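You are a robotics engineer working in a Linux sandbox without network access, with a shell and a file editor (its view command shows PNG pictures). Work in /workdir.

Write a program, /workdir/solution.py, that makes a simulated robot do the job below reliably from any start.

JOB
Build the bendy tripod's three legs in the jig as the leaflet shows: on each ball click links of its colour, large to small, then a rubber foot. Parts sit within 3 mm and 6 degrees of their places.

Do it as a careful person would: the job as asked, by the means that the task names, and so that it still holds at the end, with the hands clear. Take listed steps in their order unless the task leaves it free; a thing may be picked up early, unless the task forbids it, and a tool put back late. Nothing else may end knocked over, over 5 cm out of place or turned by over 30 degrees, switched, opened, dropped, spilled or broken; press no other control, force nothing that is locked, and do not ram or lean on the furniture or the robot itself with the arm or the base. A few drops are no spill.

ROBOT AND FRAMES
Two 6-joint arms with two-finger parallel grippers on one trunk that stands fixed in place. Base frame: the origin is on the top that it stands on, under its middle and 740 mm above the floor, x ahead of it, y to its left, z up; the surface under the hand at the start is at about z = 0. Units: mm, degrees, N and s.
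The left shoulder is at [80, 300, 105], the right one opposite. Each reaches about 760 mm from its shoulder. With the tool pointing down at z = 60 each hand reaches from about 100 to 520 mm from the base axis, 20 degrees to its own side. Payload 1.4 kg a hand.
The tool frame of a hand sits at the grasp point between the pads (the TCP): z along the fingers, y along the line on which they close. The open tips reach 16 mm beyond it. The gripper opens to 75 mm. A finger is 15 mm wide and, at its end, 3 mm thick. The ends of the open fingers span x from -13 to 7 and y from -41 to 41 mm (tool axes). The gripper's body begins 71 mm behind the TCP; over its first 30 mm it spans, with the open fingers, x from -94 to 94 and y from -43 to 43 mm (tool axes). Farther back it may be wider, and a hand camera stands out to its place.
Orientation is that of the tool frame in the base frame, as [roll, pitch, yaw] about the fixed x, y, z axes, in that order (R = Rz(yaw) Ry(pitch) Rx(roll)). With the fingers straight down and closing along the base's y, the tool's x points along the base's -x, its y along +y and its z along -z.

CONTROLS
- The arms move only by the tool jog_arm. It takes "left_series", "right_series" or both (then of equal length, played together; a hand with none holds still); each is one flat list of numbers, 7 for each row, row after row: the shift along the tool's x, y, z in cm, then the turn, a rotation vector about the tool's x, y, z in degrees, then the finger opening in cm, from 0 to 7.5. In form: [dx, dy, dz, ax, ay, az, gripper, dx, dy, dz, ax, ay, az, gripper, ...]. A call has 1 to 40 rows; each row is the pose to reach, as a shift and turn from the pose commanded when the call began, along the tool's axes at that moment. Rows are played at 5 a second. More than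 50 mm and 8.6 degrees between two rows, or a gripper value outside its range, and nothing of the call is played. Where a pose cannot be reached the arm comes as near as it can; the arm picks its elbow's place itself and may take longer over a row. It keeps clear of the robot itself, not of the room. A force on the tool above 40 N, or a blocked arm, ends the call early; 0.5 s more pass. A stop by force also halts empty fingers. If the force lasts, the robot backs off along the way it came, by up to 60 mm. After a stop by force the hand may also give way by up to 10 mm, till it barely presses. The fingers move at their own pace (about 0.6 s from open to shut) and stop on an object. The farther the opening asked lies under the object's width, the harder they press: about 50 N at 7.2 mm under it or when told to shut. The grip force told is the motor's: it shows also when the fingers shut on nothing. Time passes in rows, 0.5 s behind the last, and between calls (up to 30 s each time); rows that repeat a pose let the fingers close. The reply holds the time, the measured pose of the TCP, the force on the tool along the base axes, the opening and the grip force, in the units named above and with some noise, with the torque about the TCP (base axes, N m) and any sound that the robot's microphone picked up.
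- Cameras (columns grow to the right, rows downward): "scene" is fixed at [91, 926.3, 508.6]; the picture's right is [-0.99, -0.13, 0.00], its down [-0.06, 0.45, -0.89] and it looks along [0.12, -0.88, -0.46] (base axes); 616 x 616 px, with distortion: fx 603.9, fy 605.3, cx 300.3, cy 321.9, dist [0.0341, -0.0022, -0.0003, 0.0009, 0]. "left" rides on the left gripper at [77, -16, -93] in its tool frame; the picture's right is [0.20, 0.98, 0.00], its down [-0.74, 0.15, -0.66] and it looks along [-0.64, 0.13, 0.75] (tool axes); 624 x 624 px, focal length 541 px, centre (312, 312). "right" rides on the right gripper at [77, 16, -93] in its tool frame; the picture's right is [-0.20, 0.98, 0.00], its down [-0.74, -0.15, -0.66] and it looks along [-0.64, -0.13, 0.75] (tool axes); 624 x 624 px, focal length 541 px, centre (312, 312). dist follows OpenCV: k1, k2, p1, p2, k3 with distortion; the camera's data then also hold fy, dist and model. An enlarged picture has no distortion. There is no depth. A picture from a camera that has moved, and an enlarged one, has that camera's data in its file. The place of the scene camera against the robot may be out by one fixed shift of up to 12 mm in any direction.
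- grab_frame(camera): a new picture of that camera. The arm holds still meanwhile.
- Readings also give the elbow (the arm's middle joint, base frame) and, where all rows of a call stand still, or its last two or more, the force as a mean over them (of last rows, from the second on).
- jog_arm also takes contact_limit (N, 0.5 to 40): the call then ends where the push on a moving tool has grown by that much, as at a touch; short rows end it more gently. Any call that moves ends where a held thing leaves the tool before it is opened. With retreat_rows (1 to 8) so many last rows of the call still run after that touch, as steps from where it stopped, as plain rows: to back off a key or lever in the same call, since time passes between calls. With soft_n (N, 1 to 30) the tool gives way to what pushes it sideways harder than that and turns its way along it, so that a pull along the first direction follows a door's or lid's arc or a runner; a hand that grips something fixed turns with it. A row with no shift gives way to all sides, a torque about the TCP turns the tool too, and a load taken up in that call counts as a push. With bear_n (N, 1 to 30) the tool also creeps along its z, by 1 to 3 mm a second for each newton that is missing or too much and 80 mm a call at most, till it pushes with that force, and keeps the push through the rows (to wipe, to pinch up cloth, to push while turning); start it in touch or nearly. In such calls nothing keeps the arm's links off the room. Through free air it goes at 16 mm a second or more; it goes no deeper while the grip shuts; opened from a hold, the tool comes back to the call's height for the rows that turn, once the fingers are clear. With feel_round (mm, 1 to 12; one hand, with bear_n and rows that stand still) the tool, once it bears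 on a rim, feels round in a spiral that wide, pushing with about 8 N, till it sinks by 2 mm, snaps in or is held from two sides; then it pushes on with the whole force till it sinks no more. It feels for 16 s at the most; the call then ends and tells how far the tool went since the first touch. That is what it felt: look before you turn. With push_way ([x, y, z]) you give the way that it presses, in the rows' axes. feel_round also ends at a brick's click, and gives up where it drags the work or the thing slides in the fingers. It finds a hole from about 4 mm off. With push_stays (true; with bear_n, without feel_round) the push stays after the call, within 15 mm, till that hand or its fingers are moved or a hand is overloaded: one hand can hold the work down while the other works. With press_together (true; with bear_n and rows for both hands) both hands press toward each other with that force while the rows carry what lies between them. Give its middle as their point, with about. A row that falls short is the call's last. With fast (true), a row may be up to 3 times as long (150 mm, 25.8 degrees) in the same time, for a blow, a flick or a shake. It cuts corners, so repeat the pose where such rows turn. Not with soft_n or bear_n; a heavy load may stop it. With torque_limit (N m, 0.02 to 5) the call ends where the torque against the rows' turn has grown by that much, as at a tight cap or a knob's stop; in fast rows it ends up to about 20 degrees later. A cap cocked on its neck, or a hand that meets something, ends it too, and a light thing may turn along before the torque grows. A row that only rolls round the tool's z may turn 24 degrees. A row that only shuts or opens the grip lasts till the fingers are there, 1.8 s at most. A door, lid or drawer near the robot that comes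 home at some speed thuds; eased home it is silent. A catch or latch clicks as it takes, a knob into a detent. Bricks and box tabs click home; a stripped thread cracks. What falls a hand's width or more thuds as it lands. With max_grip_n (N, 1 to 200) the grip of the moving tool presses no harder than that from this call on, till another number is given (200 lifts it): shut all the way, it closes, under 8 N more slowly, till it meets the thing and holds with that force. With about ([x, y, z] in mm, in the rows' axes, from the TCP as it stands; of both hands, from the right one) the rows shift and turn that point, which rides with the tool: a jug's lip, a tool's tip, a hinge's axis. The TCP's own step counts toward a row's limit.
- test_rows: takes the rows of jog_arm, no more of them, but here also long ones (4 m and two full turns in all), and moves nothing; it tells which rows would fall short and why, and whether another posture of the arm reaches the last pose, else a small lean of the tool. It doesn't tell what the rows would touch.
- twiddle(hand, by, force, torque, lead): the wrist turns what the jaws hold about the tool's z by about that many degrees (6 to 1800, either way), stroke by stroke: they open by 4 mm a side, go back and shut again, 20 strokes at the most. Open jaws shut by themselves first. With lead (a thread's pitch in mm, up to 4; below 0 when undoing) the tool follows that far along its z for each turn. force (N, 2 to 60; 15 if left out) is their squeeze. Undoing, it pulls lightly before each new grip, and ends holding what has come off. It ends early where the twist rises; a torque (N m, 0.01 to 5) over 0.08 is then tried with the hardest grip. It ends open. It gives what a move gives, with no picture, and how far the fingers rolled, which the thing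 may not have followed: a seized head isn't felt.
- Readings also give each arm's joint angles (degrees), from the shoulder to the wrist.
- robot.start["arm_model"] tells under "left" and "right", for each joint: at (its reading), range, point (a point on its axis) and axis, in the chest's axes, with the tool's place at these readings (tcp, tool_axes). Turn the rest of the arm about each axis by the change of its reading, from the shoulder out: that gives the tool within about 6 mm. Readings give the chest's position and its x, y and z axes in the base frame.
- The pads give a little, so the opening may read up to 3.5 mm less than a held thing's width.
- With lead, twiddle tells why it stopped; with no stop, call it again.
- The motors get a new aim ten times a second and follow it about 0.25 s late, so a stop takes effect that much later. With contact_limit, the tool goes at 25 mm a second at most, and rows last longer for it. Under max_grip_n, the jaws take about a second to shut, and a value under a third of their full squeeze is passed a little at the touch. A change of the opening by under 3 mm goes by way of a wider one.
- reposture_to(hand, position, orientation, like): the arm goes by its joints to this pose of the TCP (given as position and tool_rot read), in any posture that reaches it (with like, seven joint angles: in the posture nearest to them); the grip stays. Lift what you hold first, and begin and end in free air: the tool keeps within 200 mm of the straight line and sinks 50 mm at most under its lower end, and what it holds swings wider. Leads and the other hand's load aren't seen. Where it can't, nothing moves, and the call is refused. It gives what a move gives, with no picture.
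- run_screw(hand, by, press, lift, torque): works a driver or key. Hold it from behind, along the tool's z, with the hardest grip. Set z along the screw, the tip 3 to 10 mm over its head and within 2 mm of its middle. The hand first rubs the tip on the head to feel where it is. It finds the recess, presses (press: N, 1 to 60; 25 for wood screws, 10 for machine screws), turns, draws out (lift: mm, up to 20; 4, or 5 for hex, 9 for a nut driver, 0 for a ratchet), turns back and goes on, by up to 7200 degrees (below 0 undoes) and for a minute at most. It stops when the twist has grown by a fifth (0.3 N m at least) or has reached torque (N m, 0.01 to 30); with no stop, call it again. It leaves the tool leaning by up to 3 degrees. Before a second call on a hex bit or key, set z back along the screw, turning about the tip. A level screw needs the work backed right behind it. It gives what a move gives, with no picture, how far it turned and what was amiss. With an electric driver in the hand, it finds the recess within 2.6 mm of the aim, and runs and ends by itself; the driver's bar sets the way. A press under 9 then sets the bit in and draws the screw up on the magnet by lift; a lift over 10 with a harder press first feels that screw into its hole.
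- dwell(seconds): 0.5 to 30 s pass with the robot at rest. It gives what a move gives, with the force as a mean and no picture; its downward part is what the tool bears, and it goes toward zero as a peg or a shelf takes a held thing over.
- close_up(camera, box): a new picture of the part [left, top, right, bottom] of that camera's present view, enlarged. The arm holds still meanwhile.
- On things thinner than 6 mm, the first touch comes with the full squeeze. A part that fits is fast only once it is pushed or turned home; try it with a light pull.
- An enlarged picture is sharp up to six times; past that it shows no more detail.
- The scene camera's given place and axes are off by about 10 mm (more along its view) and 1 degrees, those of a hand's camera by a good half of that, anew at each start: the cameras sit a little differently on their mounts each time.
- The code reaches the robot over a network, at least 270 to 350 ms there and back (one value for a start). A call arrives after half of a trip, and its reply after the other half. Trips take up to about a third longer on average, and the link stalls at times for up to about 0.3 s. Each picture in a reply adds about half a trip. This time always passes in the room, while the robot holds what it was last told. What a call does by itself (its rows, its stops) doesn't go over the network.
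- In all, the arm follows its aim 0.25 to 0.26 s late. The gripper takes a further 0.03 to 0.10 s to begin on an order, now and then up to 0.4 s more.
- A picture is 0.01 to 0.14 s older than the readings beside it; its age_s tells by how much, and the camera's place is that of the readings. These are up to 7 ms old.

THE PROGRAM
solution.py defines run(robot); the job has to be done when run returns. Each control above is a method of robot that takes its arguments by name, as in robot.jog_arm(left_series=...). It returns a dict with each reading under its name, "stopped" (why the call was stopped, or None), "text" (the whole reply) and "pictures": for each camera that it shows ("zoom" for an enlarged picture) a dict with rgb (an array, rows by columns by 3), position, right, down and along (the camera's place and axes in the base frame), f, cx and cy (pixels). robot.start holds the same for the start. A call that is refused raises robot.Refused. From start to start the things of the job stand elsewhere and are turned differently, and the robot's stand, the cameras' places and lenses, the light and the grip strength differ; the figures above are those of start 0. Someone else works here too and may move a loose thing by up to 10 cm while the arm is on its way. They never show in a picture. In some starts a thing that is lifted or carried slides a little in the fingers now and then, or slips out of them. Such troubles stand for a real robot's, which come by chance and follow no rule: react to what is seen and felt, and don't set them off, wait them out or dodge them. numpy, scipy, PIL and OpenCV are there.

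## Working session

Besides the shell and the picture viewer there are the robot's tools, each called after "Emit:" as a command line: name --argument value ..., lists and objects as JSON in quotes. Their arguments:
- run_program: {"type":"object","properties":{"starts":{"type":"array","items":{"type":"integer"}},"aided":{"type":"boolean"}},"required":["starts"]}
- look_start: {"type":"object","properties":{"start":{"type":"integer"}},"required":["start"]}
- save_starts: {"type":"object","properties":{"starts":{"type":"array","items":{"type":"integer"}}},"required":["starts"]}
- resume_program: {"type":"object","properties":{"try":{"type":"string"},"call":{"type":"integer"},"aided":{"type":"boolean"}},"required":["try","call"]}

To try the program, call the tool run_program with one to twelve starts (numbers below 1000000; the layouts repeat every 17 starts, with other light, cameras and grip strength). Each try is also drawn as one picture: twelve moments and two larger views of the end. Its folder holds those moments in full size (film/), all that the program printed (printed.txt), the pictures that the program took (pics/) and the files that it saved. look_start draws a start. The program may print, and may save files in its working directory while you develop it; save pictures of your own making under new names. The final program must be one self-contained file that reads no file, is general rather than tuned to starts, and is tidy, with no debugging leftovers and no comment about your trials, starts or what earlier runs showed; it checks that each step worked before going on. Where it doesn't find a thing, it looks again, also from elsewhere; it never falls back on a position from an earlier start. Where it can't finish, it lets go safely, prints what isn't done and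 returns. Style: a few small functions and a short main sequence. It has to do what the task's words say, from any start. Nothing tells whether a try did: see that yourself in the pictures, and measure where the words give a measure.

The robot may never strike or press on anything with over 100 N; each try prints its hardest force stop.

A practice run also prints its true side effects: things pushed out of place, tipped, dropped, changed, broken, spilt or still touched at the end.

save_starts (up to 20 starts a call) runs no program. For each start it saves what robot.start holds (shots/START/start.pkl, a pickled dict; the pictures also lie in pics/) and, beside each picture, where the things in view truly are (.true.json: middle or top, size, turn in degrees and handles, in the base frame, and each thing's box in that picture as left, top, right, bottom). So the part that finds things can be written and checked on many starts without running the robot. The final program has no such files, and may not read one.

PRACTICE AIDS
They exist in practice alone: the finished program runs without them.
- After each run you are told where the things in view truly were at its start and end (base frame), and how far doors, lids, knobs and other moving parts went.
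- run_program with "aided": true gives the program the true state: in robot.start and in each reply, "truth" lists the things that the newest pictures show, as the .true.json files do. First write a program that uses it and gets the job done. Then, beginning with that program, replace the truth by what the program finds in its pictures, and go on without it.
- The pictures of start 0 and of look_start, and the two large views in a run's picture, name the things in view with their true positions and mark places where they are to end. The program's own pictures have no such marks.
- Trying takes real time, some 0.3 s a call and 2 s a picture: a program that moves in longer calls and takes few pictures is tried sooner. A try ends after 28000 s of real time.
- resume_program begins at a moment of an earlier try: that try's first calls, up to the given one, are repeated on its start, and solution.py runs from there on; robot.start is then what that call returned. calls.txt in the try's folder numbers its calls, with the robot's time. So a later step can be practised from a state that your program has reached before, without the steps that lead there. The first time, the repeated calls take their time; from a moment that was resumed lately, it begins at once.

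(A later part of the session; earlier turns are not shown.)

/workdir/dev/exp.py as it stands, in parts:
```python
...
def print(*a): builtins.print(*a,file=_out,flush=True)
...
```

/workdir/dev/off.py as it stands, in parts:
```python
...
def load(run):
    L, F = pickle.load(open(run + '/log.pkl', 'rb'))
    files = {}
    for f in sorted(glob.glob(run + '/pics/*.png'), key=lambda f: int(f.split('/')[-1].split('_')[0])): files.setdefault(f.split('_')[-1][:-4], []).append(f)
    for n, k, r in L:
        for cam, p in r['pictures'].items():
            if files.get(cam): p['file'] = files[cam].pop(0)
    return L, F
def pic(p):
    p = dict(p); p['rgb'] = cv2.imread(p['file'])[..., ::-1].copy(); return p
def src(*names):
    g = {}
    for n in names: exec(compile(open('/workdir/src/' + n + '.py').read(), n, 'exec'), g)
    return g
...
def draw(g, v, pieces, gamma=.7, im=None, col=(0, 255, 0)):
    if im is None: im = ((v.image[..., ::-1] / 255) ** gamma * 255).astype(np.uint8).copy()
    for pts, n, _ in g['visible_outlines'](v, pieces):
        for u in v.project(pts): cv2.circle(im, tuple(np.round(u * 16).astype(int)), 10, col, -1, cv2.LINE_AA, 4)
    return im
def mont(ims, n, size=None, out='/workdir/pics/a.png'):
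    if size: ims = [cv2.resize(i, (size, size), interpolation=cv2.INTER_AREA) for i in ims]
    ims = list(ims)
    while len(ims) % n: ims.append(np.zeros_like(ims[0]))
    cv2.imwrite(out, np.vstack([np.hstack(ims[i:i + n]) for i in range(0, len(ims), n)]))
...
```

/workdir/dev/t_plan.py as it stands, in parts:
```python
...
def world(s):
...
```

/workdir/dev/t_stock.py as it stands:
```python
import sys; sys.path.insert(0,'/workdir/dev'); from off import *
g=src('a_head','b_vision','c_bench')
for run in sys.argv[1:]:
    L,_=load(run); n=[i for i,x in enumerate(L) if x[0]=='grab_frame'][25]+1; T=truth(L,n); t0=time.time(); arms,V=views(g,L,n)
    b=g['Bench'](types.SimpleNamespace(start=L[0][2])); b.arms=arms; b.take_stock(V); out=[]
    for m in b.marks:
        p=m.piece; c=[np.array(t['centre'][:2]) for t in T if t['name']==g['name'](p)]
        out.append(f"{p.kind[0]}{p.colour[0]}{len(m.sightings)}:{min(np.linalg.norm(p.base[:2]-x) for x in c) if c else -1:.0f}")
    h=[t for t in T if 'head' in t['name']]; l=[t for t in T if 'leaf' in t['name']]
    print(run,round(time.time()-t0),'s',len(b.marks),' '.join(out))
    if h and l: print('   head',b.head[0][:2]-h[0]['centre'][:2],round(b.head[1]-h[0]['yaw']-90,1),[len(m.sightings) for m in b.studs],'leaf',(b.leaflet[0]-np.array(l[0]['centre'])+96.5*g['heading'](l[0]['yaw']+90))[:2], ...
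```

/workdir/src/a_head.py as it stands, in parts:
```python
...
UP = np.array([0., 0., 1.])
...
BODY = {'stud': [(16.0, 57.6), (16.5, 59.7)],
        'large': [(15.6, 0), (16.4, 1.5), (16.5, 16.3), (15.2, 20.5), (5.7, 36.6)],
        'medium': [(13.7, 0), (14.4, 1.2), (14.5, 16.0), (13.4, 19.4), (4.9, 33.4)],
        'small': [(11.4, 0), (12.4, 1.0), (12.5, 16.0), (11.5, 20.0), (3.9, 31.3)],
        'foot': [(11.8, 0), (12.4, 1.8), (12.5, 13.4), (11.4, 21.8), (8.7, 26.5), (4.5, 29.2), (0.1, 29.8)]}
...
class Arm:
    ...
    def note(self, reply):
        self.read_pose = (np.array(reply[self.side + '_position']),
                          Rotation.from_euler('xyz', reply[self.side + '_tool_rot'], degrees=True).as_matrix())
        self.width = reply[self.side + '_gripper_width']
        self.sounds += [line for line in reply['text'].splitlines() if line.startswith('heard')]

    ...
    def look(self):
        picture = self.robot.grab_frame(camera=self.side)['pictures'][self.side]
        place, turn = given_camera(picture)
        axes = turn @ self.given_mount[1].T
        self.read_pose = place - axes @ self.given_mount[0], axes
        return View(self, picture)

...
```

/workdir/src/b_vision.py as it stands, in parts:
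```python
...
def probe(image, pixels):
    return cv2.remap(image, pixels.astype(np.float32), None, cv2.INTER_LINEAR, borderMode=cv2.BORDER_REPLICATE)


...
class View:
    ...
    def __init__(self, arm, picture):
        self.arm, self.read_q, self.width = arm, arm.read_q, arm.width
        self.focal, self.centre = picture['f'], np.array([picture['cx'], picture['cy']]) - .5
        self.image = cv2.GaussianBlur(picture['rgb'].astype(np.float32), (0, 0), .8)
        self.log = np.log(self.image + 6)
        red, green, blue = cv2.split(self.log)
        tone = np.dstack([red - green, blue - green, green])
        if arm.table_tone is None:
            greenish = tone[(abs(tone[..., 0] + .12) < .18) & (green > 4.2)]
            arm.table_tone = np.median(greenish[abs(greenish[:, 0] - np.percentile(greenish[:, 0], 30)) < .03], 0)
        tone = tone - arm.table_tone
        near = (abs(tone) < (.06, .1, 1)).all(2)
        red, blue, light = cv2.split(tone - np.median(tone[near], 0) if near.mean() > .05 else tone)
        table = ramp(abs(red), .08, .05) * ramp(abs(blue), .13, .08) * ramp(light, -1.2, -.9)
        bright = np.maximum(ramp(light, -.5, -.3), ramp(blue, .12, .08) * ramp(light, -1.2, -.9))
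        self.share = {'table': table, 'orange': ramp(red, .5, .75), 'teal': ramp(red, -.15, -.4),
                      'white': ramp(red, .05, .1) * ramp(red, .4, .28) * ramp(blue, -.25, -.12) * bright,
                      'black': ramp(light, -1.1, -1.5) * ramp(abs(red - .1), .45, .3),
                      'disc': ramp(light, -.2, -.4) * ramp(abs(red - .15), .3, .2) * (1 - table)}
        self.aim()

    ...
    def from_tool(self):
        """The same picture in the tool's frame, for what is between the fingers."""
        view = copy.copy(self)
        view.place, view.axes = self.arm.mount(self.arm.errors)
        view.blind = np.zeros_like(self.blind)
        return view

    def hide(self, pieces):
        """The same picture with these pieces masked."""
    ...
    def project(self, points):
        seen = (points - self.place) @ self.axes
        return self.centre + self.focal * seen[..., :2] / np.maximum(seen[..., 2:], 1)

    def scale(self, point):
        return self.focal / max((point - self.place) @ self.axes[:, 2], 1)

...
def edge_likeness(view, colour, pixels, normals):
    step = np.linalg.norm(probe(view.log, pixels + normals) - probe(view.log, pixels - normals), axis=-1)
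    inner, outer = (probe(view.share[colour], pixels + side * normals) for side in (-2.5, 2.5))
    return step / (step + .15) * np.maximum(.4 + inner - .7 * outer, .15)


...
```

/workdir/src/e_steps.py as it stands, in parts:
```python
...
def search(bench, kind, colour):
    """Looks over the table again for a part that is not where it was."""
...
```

```bash
cd /workdir && export OMP_NUM_THREADS=1; cat > dev/t_probe6.py <<'E'
import sys; sys.path.insert(0,'/workdir/dev'); from t_plan import *
from scipy.optimize import least_squares
D=pickle.load(open('/tmp/D.pkl','rb')); foot=np.array([60,300,0.]); b=world(1); a=b.arms[0]
def prep(kind):
    P=np.array([d[0] for d in D[kind]]); A=np.array([d[1] for d in D[kind]]); q=g['inverse'](foot,P,A); return P,A,q,g['forward'](foot,q)[2]
def seg(x,a,b):
    d=b-a; t=np.clip(((x-a)*d).sum(-1)/(d*d).sum(-1),0,1); return np.linalg.norm(x-a-t[...,None]*d,axis=-1)
S=g['hand_spheres'](a,46,None); S=S[~((S[:,3]>0)&(S[:,3]<18)&(S[:,2]<-100))|True]
P,A,q,J=prep('own'); H=P[:,None]+S[:,:3]@A.transpose(0,2,1); sh,el=J[0][:,None],J[1][:,None]
d=np.stack([seg(H,foot,foot+60*UP),np.linalg.norm(H-sh,axis=2),seg(H,sh,el)],-1)-S[:,3,None]
cam=(S[:,2]<-100)&(S[:,0]>-20); mot=S[:,3]==31; grp=[~cam&~mot,cam,mot]
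f=lambda x:np.stack([(d[:,m]-x[:3]-e).min((1,2)) for m,e in zip(grp,(0,x[3],x[4]))],1)
r=least_squares(lambda x:f(x).min(1),[45,55,45,0,0],loss='soft_l1',f_scale=2); o=f(r.x)
print(r.x,np.percentile(o.min(1),[0,1,5,50,95,99,100]),np.bincount(o.argmin(1)))
P,A,q,J=prep('post'); H=P[:,None]+S[:,:3]@A.transpose(0,2,1); Lk=g['link_spheres'](q,J); H=np.hstack([H,Lk]); R=np.r_[S[:,3],[42]*Lk.shape[1]]
rho=np.hypot(H[...,0],H[...,1])
def f(x): return np.stack([g['beyond'](rho-x[0],H[...,2]-x[1])-R-10,seg(H,np.array([x[2],0,80]),np.array([x[3],x[4],400]))-x[5]-R],-1)
r=least_squares(lambda x:f(x).min((1,2)),[45,70,0,-100,0,30],loss='soft_l1',f_scale=2); o=f(r.x)
print(r.x,np.percentile(o.min((1,2)),[0,1,5,50,95,99,100]),np.bincount(o.min(1).argmin(1)))
m=o.min((1,2))
for i in np.argsort(-abs(m))[:10]: print(m[i].round(),P[i],np.round(D['post'][i][2:]),q[i])
E
python3 dev/t_probe6.py
```

```text
[ 45.7  56.7  43.6 -13.6   0. ] [-19.4 -16.7 -10.6   0.1   9.6  21.8  27. ] [240 129]
[  51.4   62.4   48.4 -119.1   39.2    4.6] [-19.  -16.9 -11.8  -0.5  14.1 107.6 128.6] [72 58]
129.0 [103.3 189.7  90. ] [ 21. -18.  90.] [-62.6 -45.  139.8  68.7 -13.7  38.8]
119.0 [ 87.8 201.7  60. ] [-7. 51. 60.] [-58.7 -22.4 139.3  69.6  -3.  -24.9]
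81.0 [142.2 116.8  21. ] [36. -1. 21.] [-57.8 -35.9 157.1  26.4 -15.8  23.2]
21.0 [ 98.3 -34.   90. ] [16. 75. 90.] [-84.   12.8  97.3  65.2  15.3 -72.9]
20.0 [ 50.7 108.8 130. ] [ -4. -77. 130.] [-106.3  -11.5  114.8   78.8    3.    55.4]
-19.0 [168.5 -43.2  21. ] [28. 67. 21.] [-77.7  15.1 112.3  37.6  23.7 -56.2]
18.0 [ 35.4  67.3 130. ] [ 30.  54. 130.] [-106.4  -13.8  116.    69.8   28.7  -73.6]
-17.0 [ 63.2  34.4 130. ] [  1.  80. 130.] [-80.5   0.1 103.5  76.2   0.6 -75.5]
-17.0 [148.4  67.5  21. ] [-22. -71.  21.] [-91.1  11.6 124.   54.2  19.8  63. ]
15.0 [ 10.6 114.5 130. ] [-12. -82. 130.] [-121.4   -5.4  111.8   81.6    8.2   45.3]
```

```bash
cd /workdir && cat > dev/held.py <<'E'
import sys,re,numpy as np
for f in sys.argv[1:]:
    out=[];cur=None
    for l in open(f+'/dbg.txt'):
        if 'PICK' in l: cur=[' '.join(l.split()[2:4])]; out.append(cur)
        m=re.search(r'held \[(.*?)\] tilt (\S+) side (\S+) (\S+)/.*\], (\d+)\)',l)
        if m: v=list(map(float,m[1].split())); cur.append(f"({v[0]:.1f} {v[1]:.1f} {v[2]:.1f} t{m[2]} s{m[4]} T{m[5]})")
    print('==',f)
    for c in out:
        if len(c)>1: print(' ',c[0].ljust(13),*c[1:2],*c[3:])
E
python3 dev/held.py runs/017_start{1,4,7,0,15}; grep -h "heard" runs/017*/dbg.txt | cut -d' ' -f2- | sort | uniq -c
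```

```text
== runs/017_start1
  large orange  (4.1 0.7 21.4 t21.6 s0.93 T1) (4.2 0.7 21.1 t21.4 s0.92 T2) (4.3 0.6 21.0 t21.5 s0.93 T2)
  large teal    (1.4 -0.5 19.4 t11.1 s0.95 T0) (1.6 -0.5 19.1 t10.7 s0.95 T2) (1.6 -0.6 19.1 t10.7 s0.94 T1)
  large white   (2.6 -0.6 19.6 t21.4 s0.91 T1) (2.8 -0.3 19.4 t21.0 s0.85 T1) (2.9 -0.3 19.3 t20.8 s0.89 T2)
  medium orange (1.1 -0.5 19.6 t21.4 s0.86 T1) (1.0 -0.7 19.7 t20.9 s0.88 T1) (0.9 -0.7 19.6 t20.7 s0.89 T2)
  medium teal   (3.4 0.7 20.2 t25.5 s0.79 T1) (3.4 0.1 20.1 t25.2 s0.91 T1) (3.7 0.0 19.9 t25.7 s0.91 T2)
  medium white  (4.1 0.3 20.9 t21.8 s0.81 T1) (4.6 0.1 20.3 t22.1 s0.88 T1) (4.7 0.1 20.3 t22.2 s0.91 T1)
  small orange  (1.6 0.4 20.8 t23.1 s0.94 T1) (1.7 0.4 20.7 t23.4 s0.92 T2) (1.6 0.4 20.8 t23.3 s0.91 T2)
  small teal    (2.0 0.3 20.6 t22.6 s0.92 T1) (2.1 0.3 20.7 t23.0 s0.90 T1) (2.0 0.3 20.8 t23.3 s0.92 T0)
  small white   (1.4 -0.3 19.0 t22.4 s0.73 T0) (1.6 -0.3 18.6 t22.6 s0.81 T1) (1.7 -0.3 18.6 t22.7 s0.81 T0)
  rubber foot   (1.5 -0.2 19.7 t26.7 s0.87 T0) (1.4 -0.1 19.8 t26.8 s0.94 T0) (1.3 -0.1 19.9 t26.9 s0.96 T1)
  rubber foot   (1.2 0.4 20.2 t26.9 s0.91 T0) (1.3 0.4 20.2 t27.2 s0.94 T1) (1.2 0.4 20.3 t27.3 s0.92 T0)
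  rubber foot   (1.7 0.3 20.5 t27.4 s0.93 T0) (1.7 0.2 20.5 t27.5 s0.92 T1) (1.8 0.2 20.4 t27.6 s0.92 T2)
== runs/017_start4
  large orange  (1.2 -0.2 18.3 t21.4 s0.94 T1) (1.3 -0.2 17.9 t20.5 s0.90 T2) (1.4 -0.2 17.8 t20.3 s0.89 T1)
  large white   (2.4 0.3 21.9 t12.0 s0.83 T1) (2.2 0.4 21.7 t11.1 s0.95 T1) (2.2 0.4 21.6 t11.1 s0.94 T1)
  large teal    (5.1 0.3 18.8 t31.6 s0.91 T1) (5.2 0.3 18.8 t31.0 s0.90 T2) (5.3 0.3 18.7 t31.0 s0.90 T1)
  medium orange (2.3 -0.3 20.4 t21.4 s0.90 T0) (2.1 -0.3 20.7 t20.9 s0.92 T1) (2.2 -0.3 20.6 t20.8 s0.93 T2)
  medium white  (3.4 -0.3 17.9 t21.6 s0.82 T0) (3.3 -0.3 18.0 t21.1 s0.74 T1) (3.3 -0.3 18.1 t20.9 s0.81 T2)
  medium teal   (1.9 0.5 19.4 t21.3 s0.95 T0) (1.5 0.8 19.6 t20.4 s0.91 T1) (1.8 0.6 19.2 t20.2 s0.94 T1)
  small orange  (2.4 0.4 20.3 t22.0 s0.88 T1) (2.5 0.4 20.3 t22.3 s0.89 T0) (2.4 0.4 20.4 t22.4 s0.91 T0)
  small white   (2.6 -0.2 18.1 t22.0 s0.92 T2) (2.8 -0.1 18.1 t22.8 s0.82 T1) (2.8 -0.1 18.1 t22.8 s0.81 T1)
  small teal    (3.3 0.3 21.6 t22.0 s0.94 T1) (3.3 0.2 21.6 t22.5 s0.92 T0) (3.3 0.2 21.7 t22.6 s0.94 T1)
  rubber foot   (1.7 0.3 20.6 t26.8 s0.90 T0) (1.7 0.4 20.6 t26.6 s0.90 T0) (1.7 0.3 20.7 t26.6 s0.88 T1)
  rubber foot   (2.6 0.4 20.4 t26.9 s0.93 T0) (2.5 0.3 20.4 t26.7 s0.93 T1) (2.5 0.2 20.5 t26.6 s0.94 T0)
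  rubber foot   (-1.6 0.5 20.2 t-34.4 s0.93 T1)
  rubber foot   (2.9 0.3 20.8 t26.8 s0.96 T1) (2.4 0.1 21.3 t26.4 s0.95 T1) (2.7 0.2 20.9 t26.5 s0.94 T1)
== runs/017_start7
  large orange  (2.3 0.4 19.8 t21.6 s0.92 T1) (2.4 0.5 19.6 t21.2 s0.93 T1) (2.5 0.4 19.5 t21.0 s0.92 T1)
  large teal    (2.2 -0.5 21.6 t21.3 s0.90 T1) (2.6 -0.4 21.3 t21.3 s0.91 T1) (2.4 -0.3 21.4 t21.3 s0.90 T1)
  large white   (1.8 -0.4 19.8 t20.8 s0.85 T0) (1.7 -0.4 20.3 t21.2 s0.73 T1) (1.8 -0.4 20.0 t20.9 s0.77 T1)
  medium orange (4.1 0.2 20.4 t21.1 s0.94 T1) (4.0 0.1 20.4 t20.3 s0.96 T1) (4.0 0.1 20.4 t20.1 s0.93 T2)
  medium teal   (1.1 0.2 20.3 t21.3 s0.96 T0) (1.2 0.1 20.2 t20.7 s0.95 T1) (1.3 0.1 20.0 t20.4 s0.94 T1)
  medium white  (0.9 -0.3 19.5 t21.5 s0.65 T1) (2.3 0.1 19.9 t28.7 s0.69 T1) (-0.3 -1.3 24.3 t29.2 s0.73 T7)
== runs/017_start0
  large orange  (-0.7 0.4 20.5 t-12.0 s0.93 T0) (-0.2 0.3 20.2 t-11.9 s0.93 T2) (-0.2 0.3 20.2 t-11.8 s0.92 T1)
  large white   (1.2 0.6 19.6 t21.2 s0.85 T1) (1.4 0.7 19.5 t21.0 s0.77 T1) (1.6 0.6 19.5 t21.5 s0.80 T1)
  large teal    (2.9 -0.6 18.2 t26.1 s0.90 T1) (2.7 -0.4 18.1 t24.9 s0.88 T1)
== runs/017_start15
  large orange  (1.0 0.5 20.4 t21.1 s0.87 T0) (1.1 0.9 20.4 t20.8 s0.87 T1) (1.1 0.7 20.2 t20.5 s0.86 T2)
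  large teal    (1.7 0.3 20.7 t21.3 s0.89 T0) (1.6 0.4 20.5 t20.5 s0.90 T1) (1.7 0.4 20.5 t20.5 s0.87 T2)
  large white   (0.9 -0.5 20.1 t25.5 s0.77 T0) (1.6 -0.3 19.7 t25.9 s0.76 T1) (1.7 -0.3 19.7 t26.3 s0.77 T2)
     34    !! None ['heard: snap']
```

```bash
cd /workdir && export OMP_NUM_THREADS=1 && cat > dev/ed.py <<'E'
def sub(path, *pairs):
    s=open('/workdir/'+path).read()
    for a,b in zip(pairs[::2],pairs[1::2]):
        assert a in s, a
        s=s.replace(a,b)
    open('/workdir/'+path,'w').write(s)
def between(path,a,b,new):
    s=open('/workdir/'+path).read(); i=s.index(a); j=s.index(b,i) if b else len(s); open('/workdir/'+path,'w').write(s[:i]+new+s[j:])
E
cat >> dev/off.py <<'E'
class Replay:
    """views of a run with the camera places that the run used"""
    def __init__(s, g, run):
        s.g = g; s.L, s.F = load(run); s.robot = types.SimpleNamespace(start=s.L[0][2]); s.arms = {k: g['Arm'](s.robot, k) for k in ('left', 'right')}
        for k in s.arms: s.raw(next(i for i, x in enumerate(s.L) if x[0] == 'grab_frame' and x[1]['camera'] == k))
    def raw(s, i):
        a = s.arms[s.L[i][1]['camera']]; a.note(next(x[2] for x in s.L[i::-1] if 'clock' in x[2] and 'left_position' in x[2]))
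        rr = {'pictures': {a.side: pic(s.L[i][2]['pictures'][a.side])}}; s.robot.grab_frame = lambda camera: rr
        return a.look()
    def view(s, f):
        v = s.raw(f[1]); v = v.from_tool() if f[0] == 'measure_held' else v; v.place, v.axes = f[2], f[3]
        return v, [s.g['Piece'](*p) for p in f[4]]
E
python3 - <<'E'
import sys; sys.path.insert(0,'dev'); from ed import *
sub('src/b_vision.py',"""        self.log = np.log(self.image + 6)
        red, green, blue = cv2.split(self.log)
""","""        log = np.log(self.image + 6)
        self.detail = log - cv2.GaussianBlur(log, (0, 0), 3)
        red, green, blue = cv2.split(log)
""","probe(view.log, pixels + normals) - probe(view.log, pixels - normals)","probe(view.detail, pixels + normals) - probe(view.detail, pixels - normals)","step / (step + .15)","step / (step + .08)")
E
cat > dev/t_held.py <<'E'
import sys; sys.path.insert(0,'/workdir/dev'); from off import *
import collections
g=src('a_head','b_vision'); S=collections.defaultdict(list)
for run in sys.argv[1:]:
    R=Replay(g,run); seen=set(); first=None
    for f in R.F:
        if f[0]=='measure': first=None
        if f[0]!='measure_held' or f[1] in seen: continue
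        seen.add(f[1]); v,(p,)=R.view(f)
        if first is None: first=p
        r=g['fit'](v,[first],(2,.5,2,.5,5,.5),play=1); h=r.pieces[0]; t=lambda h:np.degrees(np.arctan2(-h.axis[0],-h.axis[2]))
        pts,n,_=g['visible_outlines'](v,[h])[0]; off,lk=g['edge_offsets'](v,h.colour,v.project(pts),n,4); z=(pts-h.base)@h.axis; mm=off/v.scale(g['middle'](h))
        B=g['BODY'][h.kind]; cuts=[-1,3,B[2][1],B[-1][1]-1,99]
        S[h.kind,h.colour=='white'].append([t(h)-t(first),r.support[0],*(h.base-first.base),*[np.median(mm[(z>a)&(z<=b)&(lk>.1)]) for a,b in zip(cuts,cuts[1:])]])
np.set_printoptions(precision=2)
for k in sorted(S): a=np.array(S[k]); print(k,len(a),np.nanmean(a,0),np.nanstd(a,0)[:5],a[:,1].min().round(2))
E
python3 dev/t_held.py runs/017_start{1,4,7,0,15} 2>&1 | grep -v -i warn
```

```text
  return _methods._mean(a, axis=axis, dtype=dtype,
  ret = ret.dtype.type(ret / rcount)
('foot', False) 20 [-0.22  0.95 -0.08 -0.04  0.04 -0.   -0.1   0.04 -0.14] [1.01 0.03 0.26 0.09 0.15] 0.87
('large', False) 29 [-0.77  0.91 -0.18 -0.04 -0.13 -0.02 -0.33  0.06  0.  ] [0.9  0.04 0.55 0.15 0.17] 0.74
('large', True) 15 [-1.03  0.84 -0.    0.1  -0.26  0.01 -0.19  0.05  0.04] [0.96 0.04 0.33 0.1  0.23] 0.79
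('medium', False) 18 [-1.21  0.92 -0.11 -0.07 -0.23  0.01 -0.12  0.22 -0.03] [0.22 0.03 0.26 0.18 0.49] 0.86
('medium', True) 9 [-0.92  0.82  0.31  0.05 -0.67 -0.    0.01  0.09  0.05] [1.94 0.05 0.37 0.18 0.55] 0.77
('small', False) 12 [ 0.96  0.84 -0.33  0.17  0.59 -0.04 -0.21  0.07 -0.07] [0.63 0.15 0.83 0.44 0.97] 0.54
('small', True) 6 [ 0.52  0.83  0.22  0.09 -0.14  0.01 -0.17  0.04 -0.02] [0.91 0.05 0.22 0.06 0.24] 0.76
```

```bash
cd /workdir && export OMP_NUM_THREADS=1 && python3 - <<'E'
import sys; sys.path.insert(0,'dev'); from ed import *
sub('src/a_head.py',"(16.4, 1.5), (16.5, 16.3), (15.2, 20.5)","(16.2, 1.5), (16.2, 16.3), (15.2, 20.5)","(14.4, 1.2), (14.5, 16.0), (13.4, 19.4), (4.9, 33.4)","(14.3, 1.2), (14.3, 16.0), (13.5, 19.4), (5.1, 33.4)","(12.4, 1.0), (12.5, 16.0), (11.5, 20.0)","(12.2, 1.0), (12.3, 16.0), (11.5, 20.0)")
sub('dev/t_held.py',"        pts,n,_=","        if r.support[0]<.8: print(run,f[1],h.kind,h.colour,round(r.support[0],2),round(t(h)-t(first),1)); ims.append(draw(g,v,[h])[130:560,130:560])\n        pts,n,_=","S=collections","ims=[]; S=collections","np.set_printoptions(precision=2)","mont(ims[:8],4); np.set_printoptions(precision=2)")
E
python3 dev/t_held.py runs/017_start{1,4,7,0,15} 2>&1 | grep -v -i 'warn\|ret' > /tmp/a.txt & python3 dev/t_stock.py runs/017_start{1,2,7} > /tmp/b.txt; wait; cat /tmp/a.txt /tmp/b.txt
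```

```text
runs/017_start1 248 small orange 0.64 2.0
runs/017_start1 251 small orange 0.68 -0.5
runs/017_start1 254 small orange 0.63 1.5
runs/017_start1 306 small white 0.76 -0.3
runs/017_start4 188 medium white 0.77 -0.7
runs/017_start4 268 small white 0.76 1.4
runs/017_start7 127 large white 0.79 -1.5
runs/017_start7 202 medium white 0.7 2.7
runs/017_start7 205 medium white 0.72 -5.1
runs/017_start7 207 medium white 0.72 1.0
runs/017_start0 128 large white 0.78 -1.4
('foot', False) 20 [-0.22  0.95 -0.08 -0.04  0.04 -0.   -0.1   0.04 -0.14] [1.01 0.03 0.26 0.09 0.15] 0.87
('large', False) 29 [-0.75  0.93 -0.16 -0.07 -0.17  0.01 -0.21  0.09 -0.  ] [1.02 0.03 0.79 0.27 0.25] 0.81
('large', True) 15 [-0.73  0.85  0.06  0.07 -0.24  0.02 -0.13  0.07  0.02] [0.51 0.05 0.27 0.12 0.24] 0.78
('medium', False) 18 [-0.95  0.92 -0.06 -0.05 -0.19  0.01 -0.17  0.1  -0.02] [0.27 0.04 0.26 0.17 0.49] 0.8
('medium', True) 9 [-0.29  0.8   0.31 -0.04 -0.44  0.   -0.09  0.07  0.02] [1.99 0.08 0.43 0.16 0.53] 0.7
('small', False) 12 [ 1.19  0.85 -0.47  0.36  0.83 -0.02 -0.18  0.12 -0.06] [0.57 0.12 1.19 0.64 1.24] 0.63
('small', True) 6 [ 1.28  0.81  0.5   0.09 -0.3   0.   -0.33  0.06  0.  ] [0.75 0.05 0.29 0.09 0.33] 0.76
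runs/017_start1 32 s 12 fb10:4 fb9:4 mt9:3 mw10:5 sw10:4 so8:3 st7:4 lw8:2 mo6:4 lo6:3 lt6:3 fb5:3
   head [-2.4  1.2] 0.3 [2, 6, 9] leaf [-0.6  0.4] 0.0
runs/017_start2 37 s 12 fb9:2 fb9:2 so9:3 lt9:4 fb8:4 mo8:0 mw8:4 st7:4 lw8:2 sw7:5 lo6:1 mt6:1
   head [-1.8 -0.5] -0.2 [4, 8, 7] leaf [2.  0.1] 0.0
runs/017_start7 30 s 12 fb9:5 fb9:3 so9:6 mo9:3 lt8:5 lw10:4 lo8:6 mt8:5 sw9:5 st8:5 mw7:5 fb6:5
   head [-3.6 -1.4] -0.1 [4, 9, 9] leaf [-3.5 -2.3] 1.0
```

View /workdir/pics/a.png

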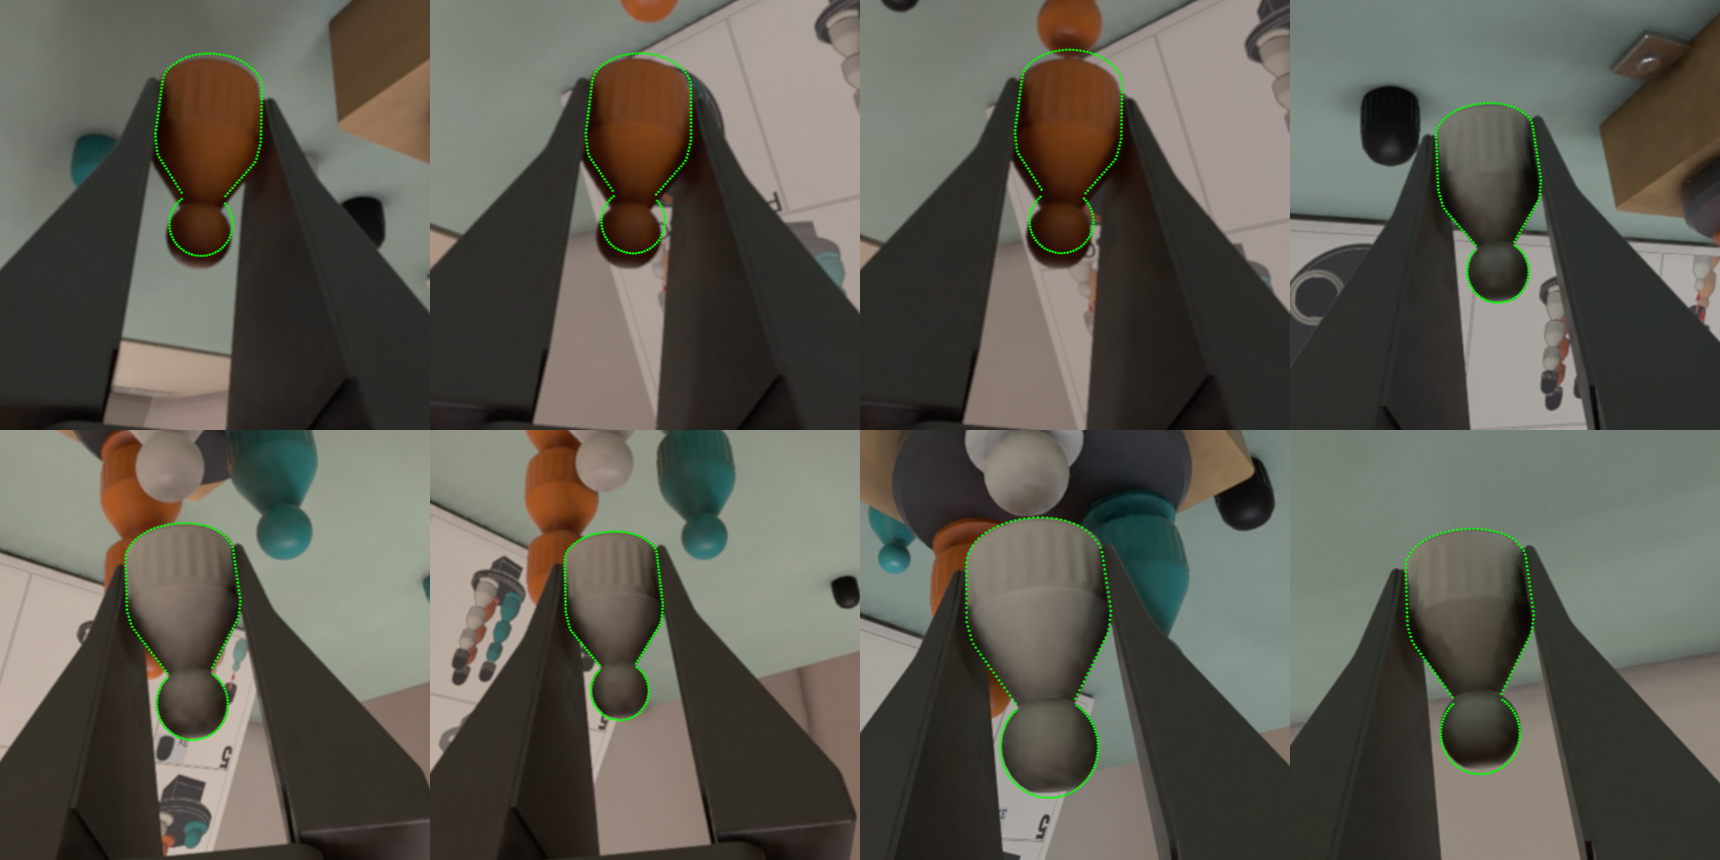

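```bash
cd /workdir && export OMP_NUM_THREADS=1 && cat > dev/t_seat.py <<'E'
import sys; sys.path.insert(0,'/workdir/dev'); from off import *
import collections
g=src('a_head','b_vision'); S=collections.defaultdict(list)
for run in sys.argv[1:]:
    R=Replay(g,run); last={f[1]:f for f in R.F if f[0]=='measure_legs'}
    for f in last.values():
        v,P=R.view(f)
        if v.width<34 and any(h[0]=='measure_held' and h[1]==f[1] for h in R.F):
            h=[h for h in R.F if h[0]=='measure_held' and h[1]==f[1]][-1]; hv,hp=R.view(h); v.blind=v.blind|hv.hide(hp).blind
        res={}
        for i,p in enumerate(P):
            d=lambda q:np.linalg.norm(g['middle'](q)-v.place); w=v.hide([q for q in P if d(q)<d(p)])
            r=g['fit'](w,[p],(.5,.5,3,.3,.3,.3),search=2.5,play=1)
            if r.shown[0]>.5 and r.support[0]>.75: res[i]=(r.pieces[0].base-p.base)@p.axis
        for i in res:
            if i-1 in res and P[i].kind!='stud': S[P[i].kind].append(res[i]-res[i-1]+(P[i].base-P[i-1].base)@P[i].axis)
for k in S: print(k,len(S[k]),np.median(S[k]).round(2),np.std(S[k]).round(2))
E
python3 dev/t_seat.py runs/017_start{1,4,7}
```

```text
small 15 38.36 0.53
foot 11 34.99 0.45
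medium 5 42.58 0.72
large 2 68.96 0.83
```

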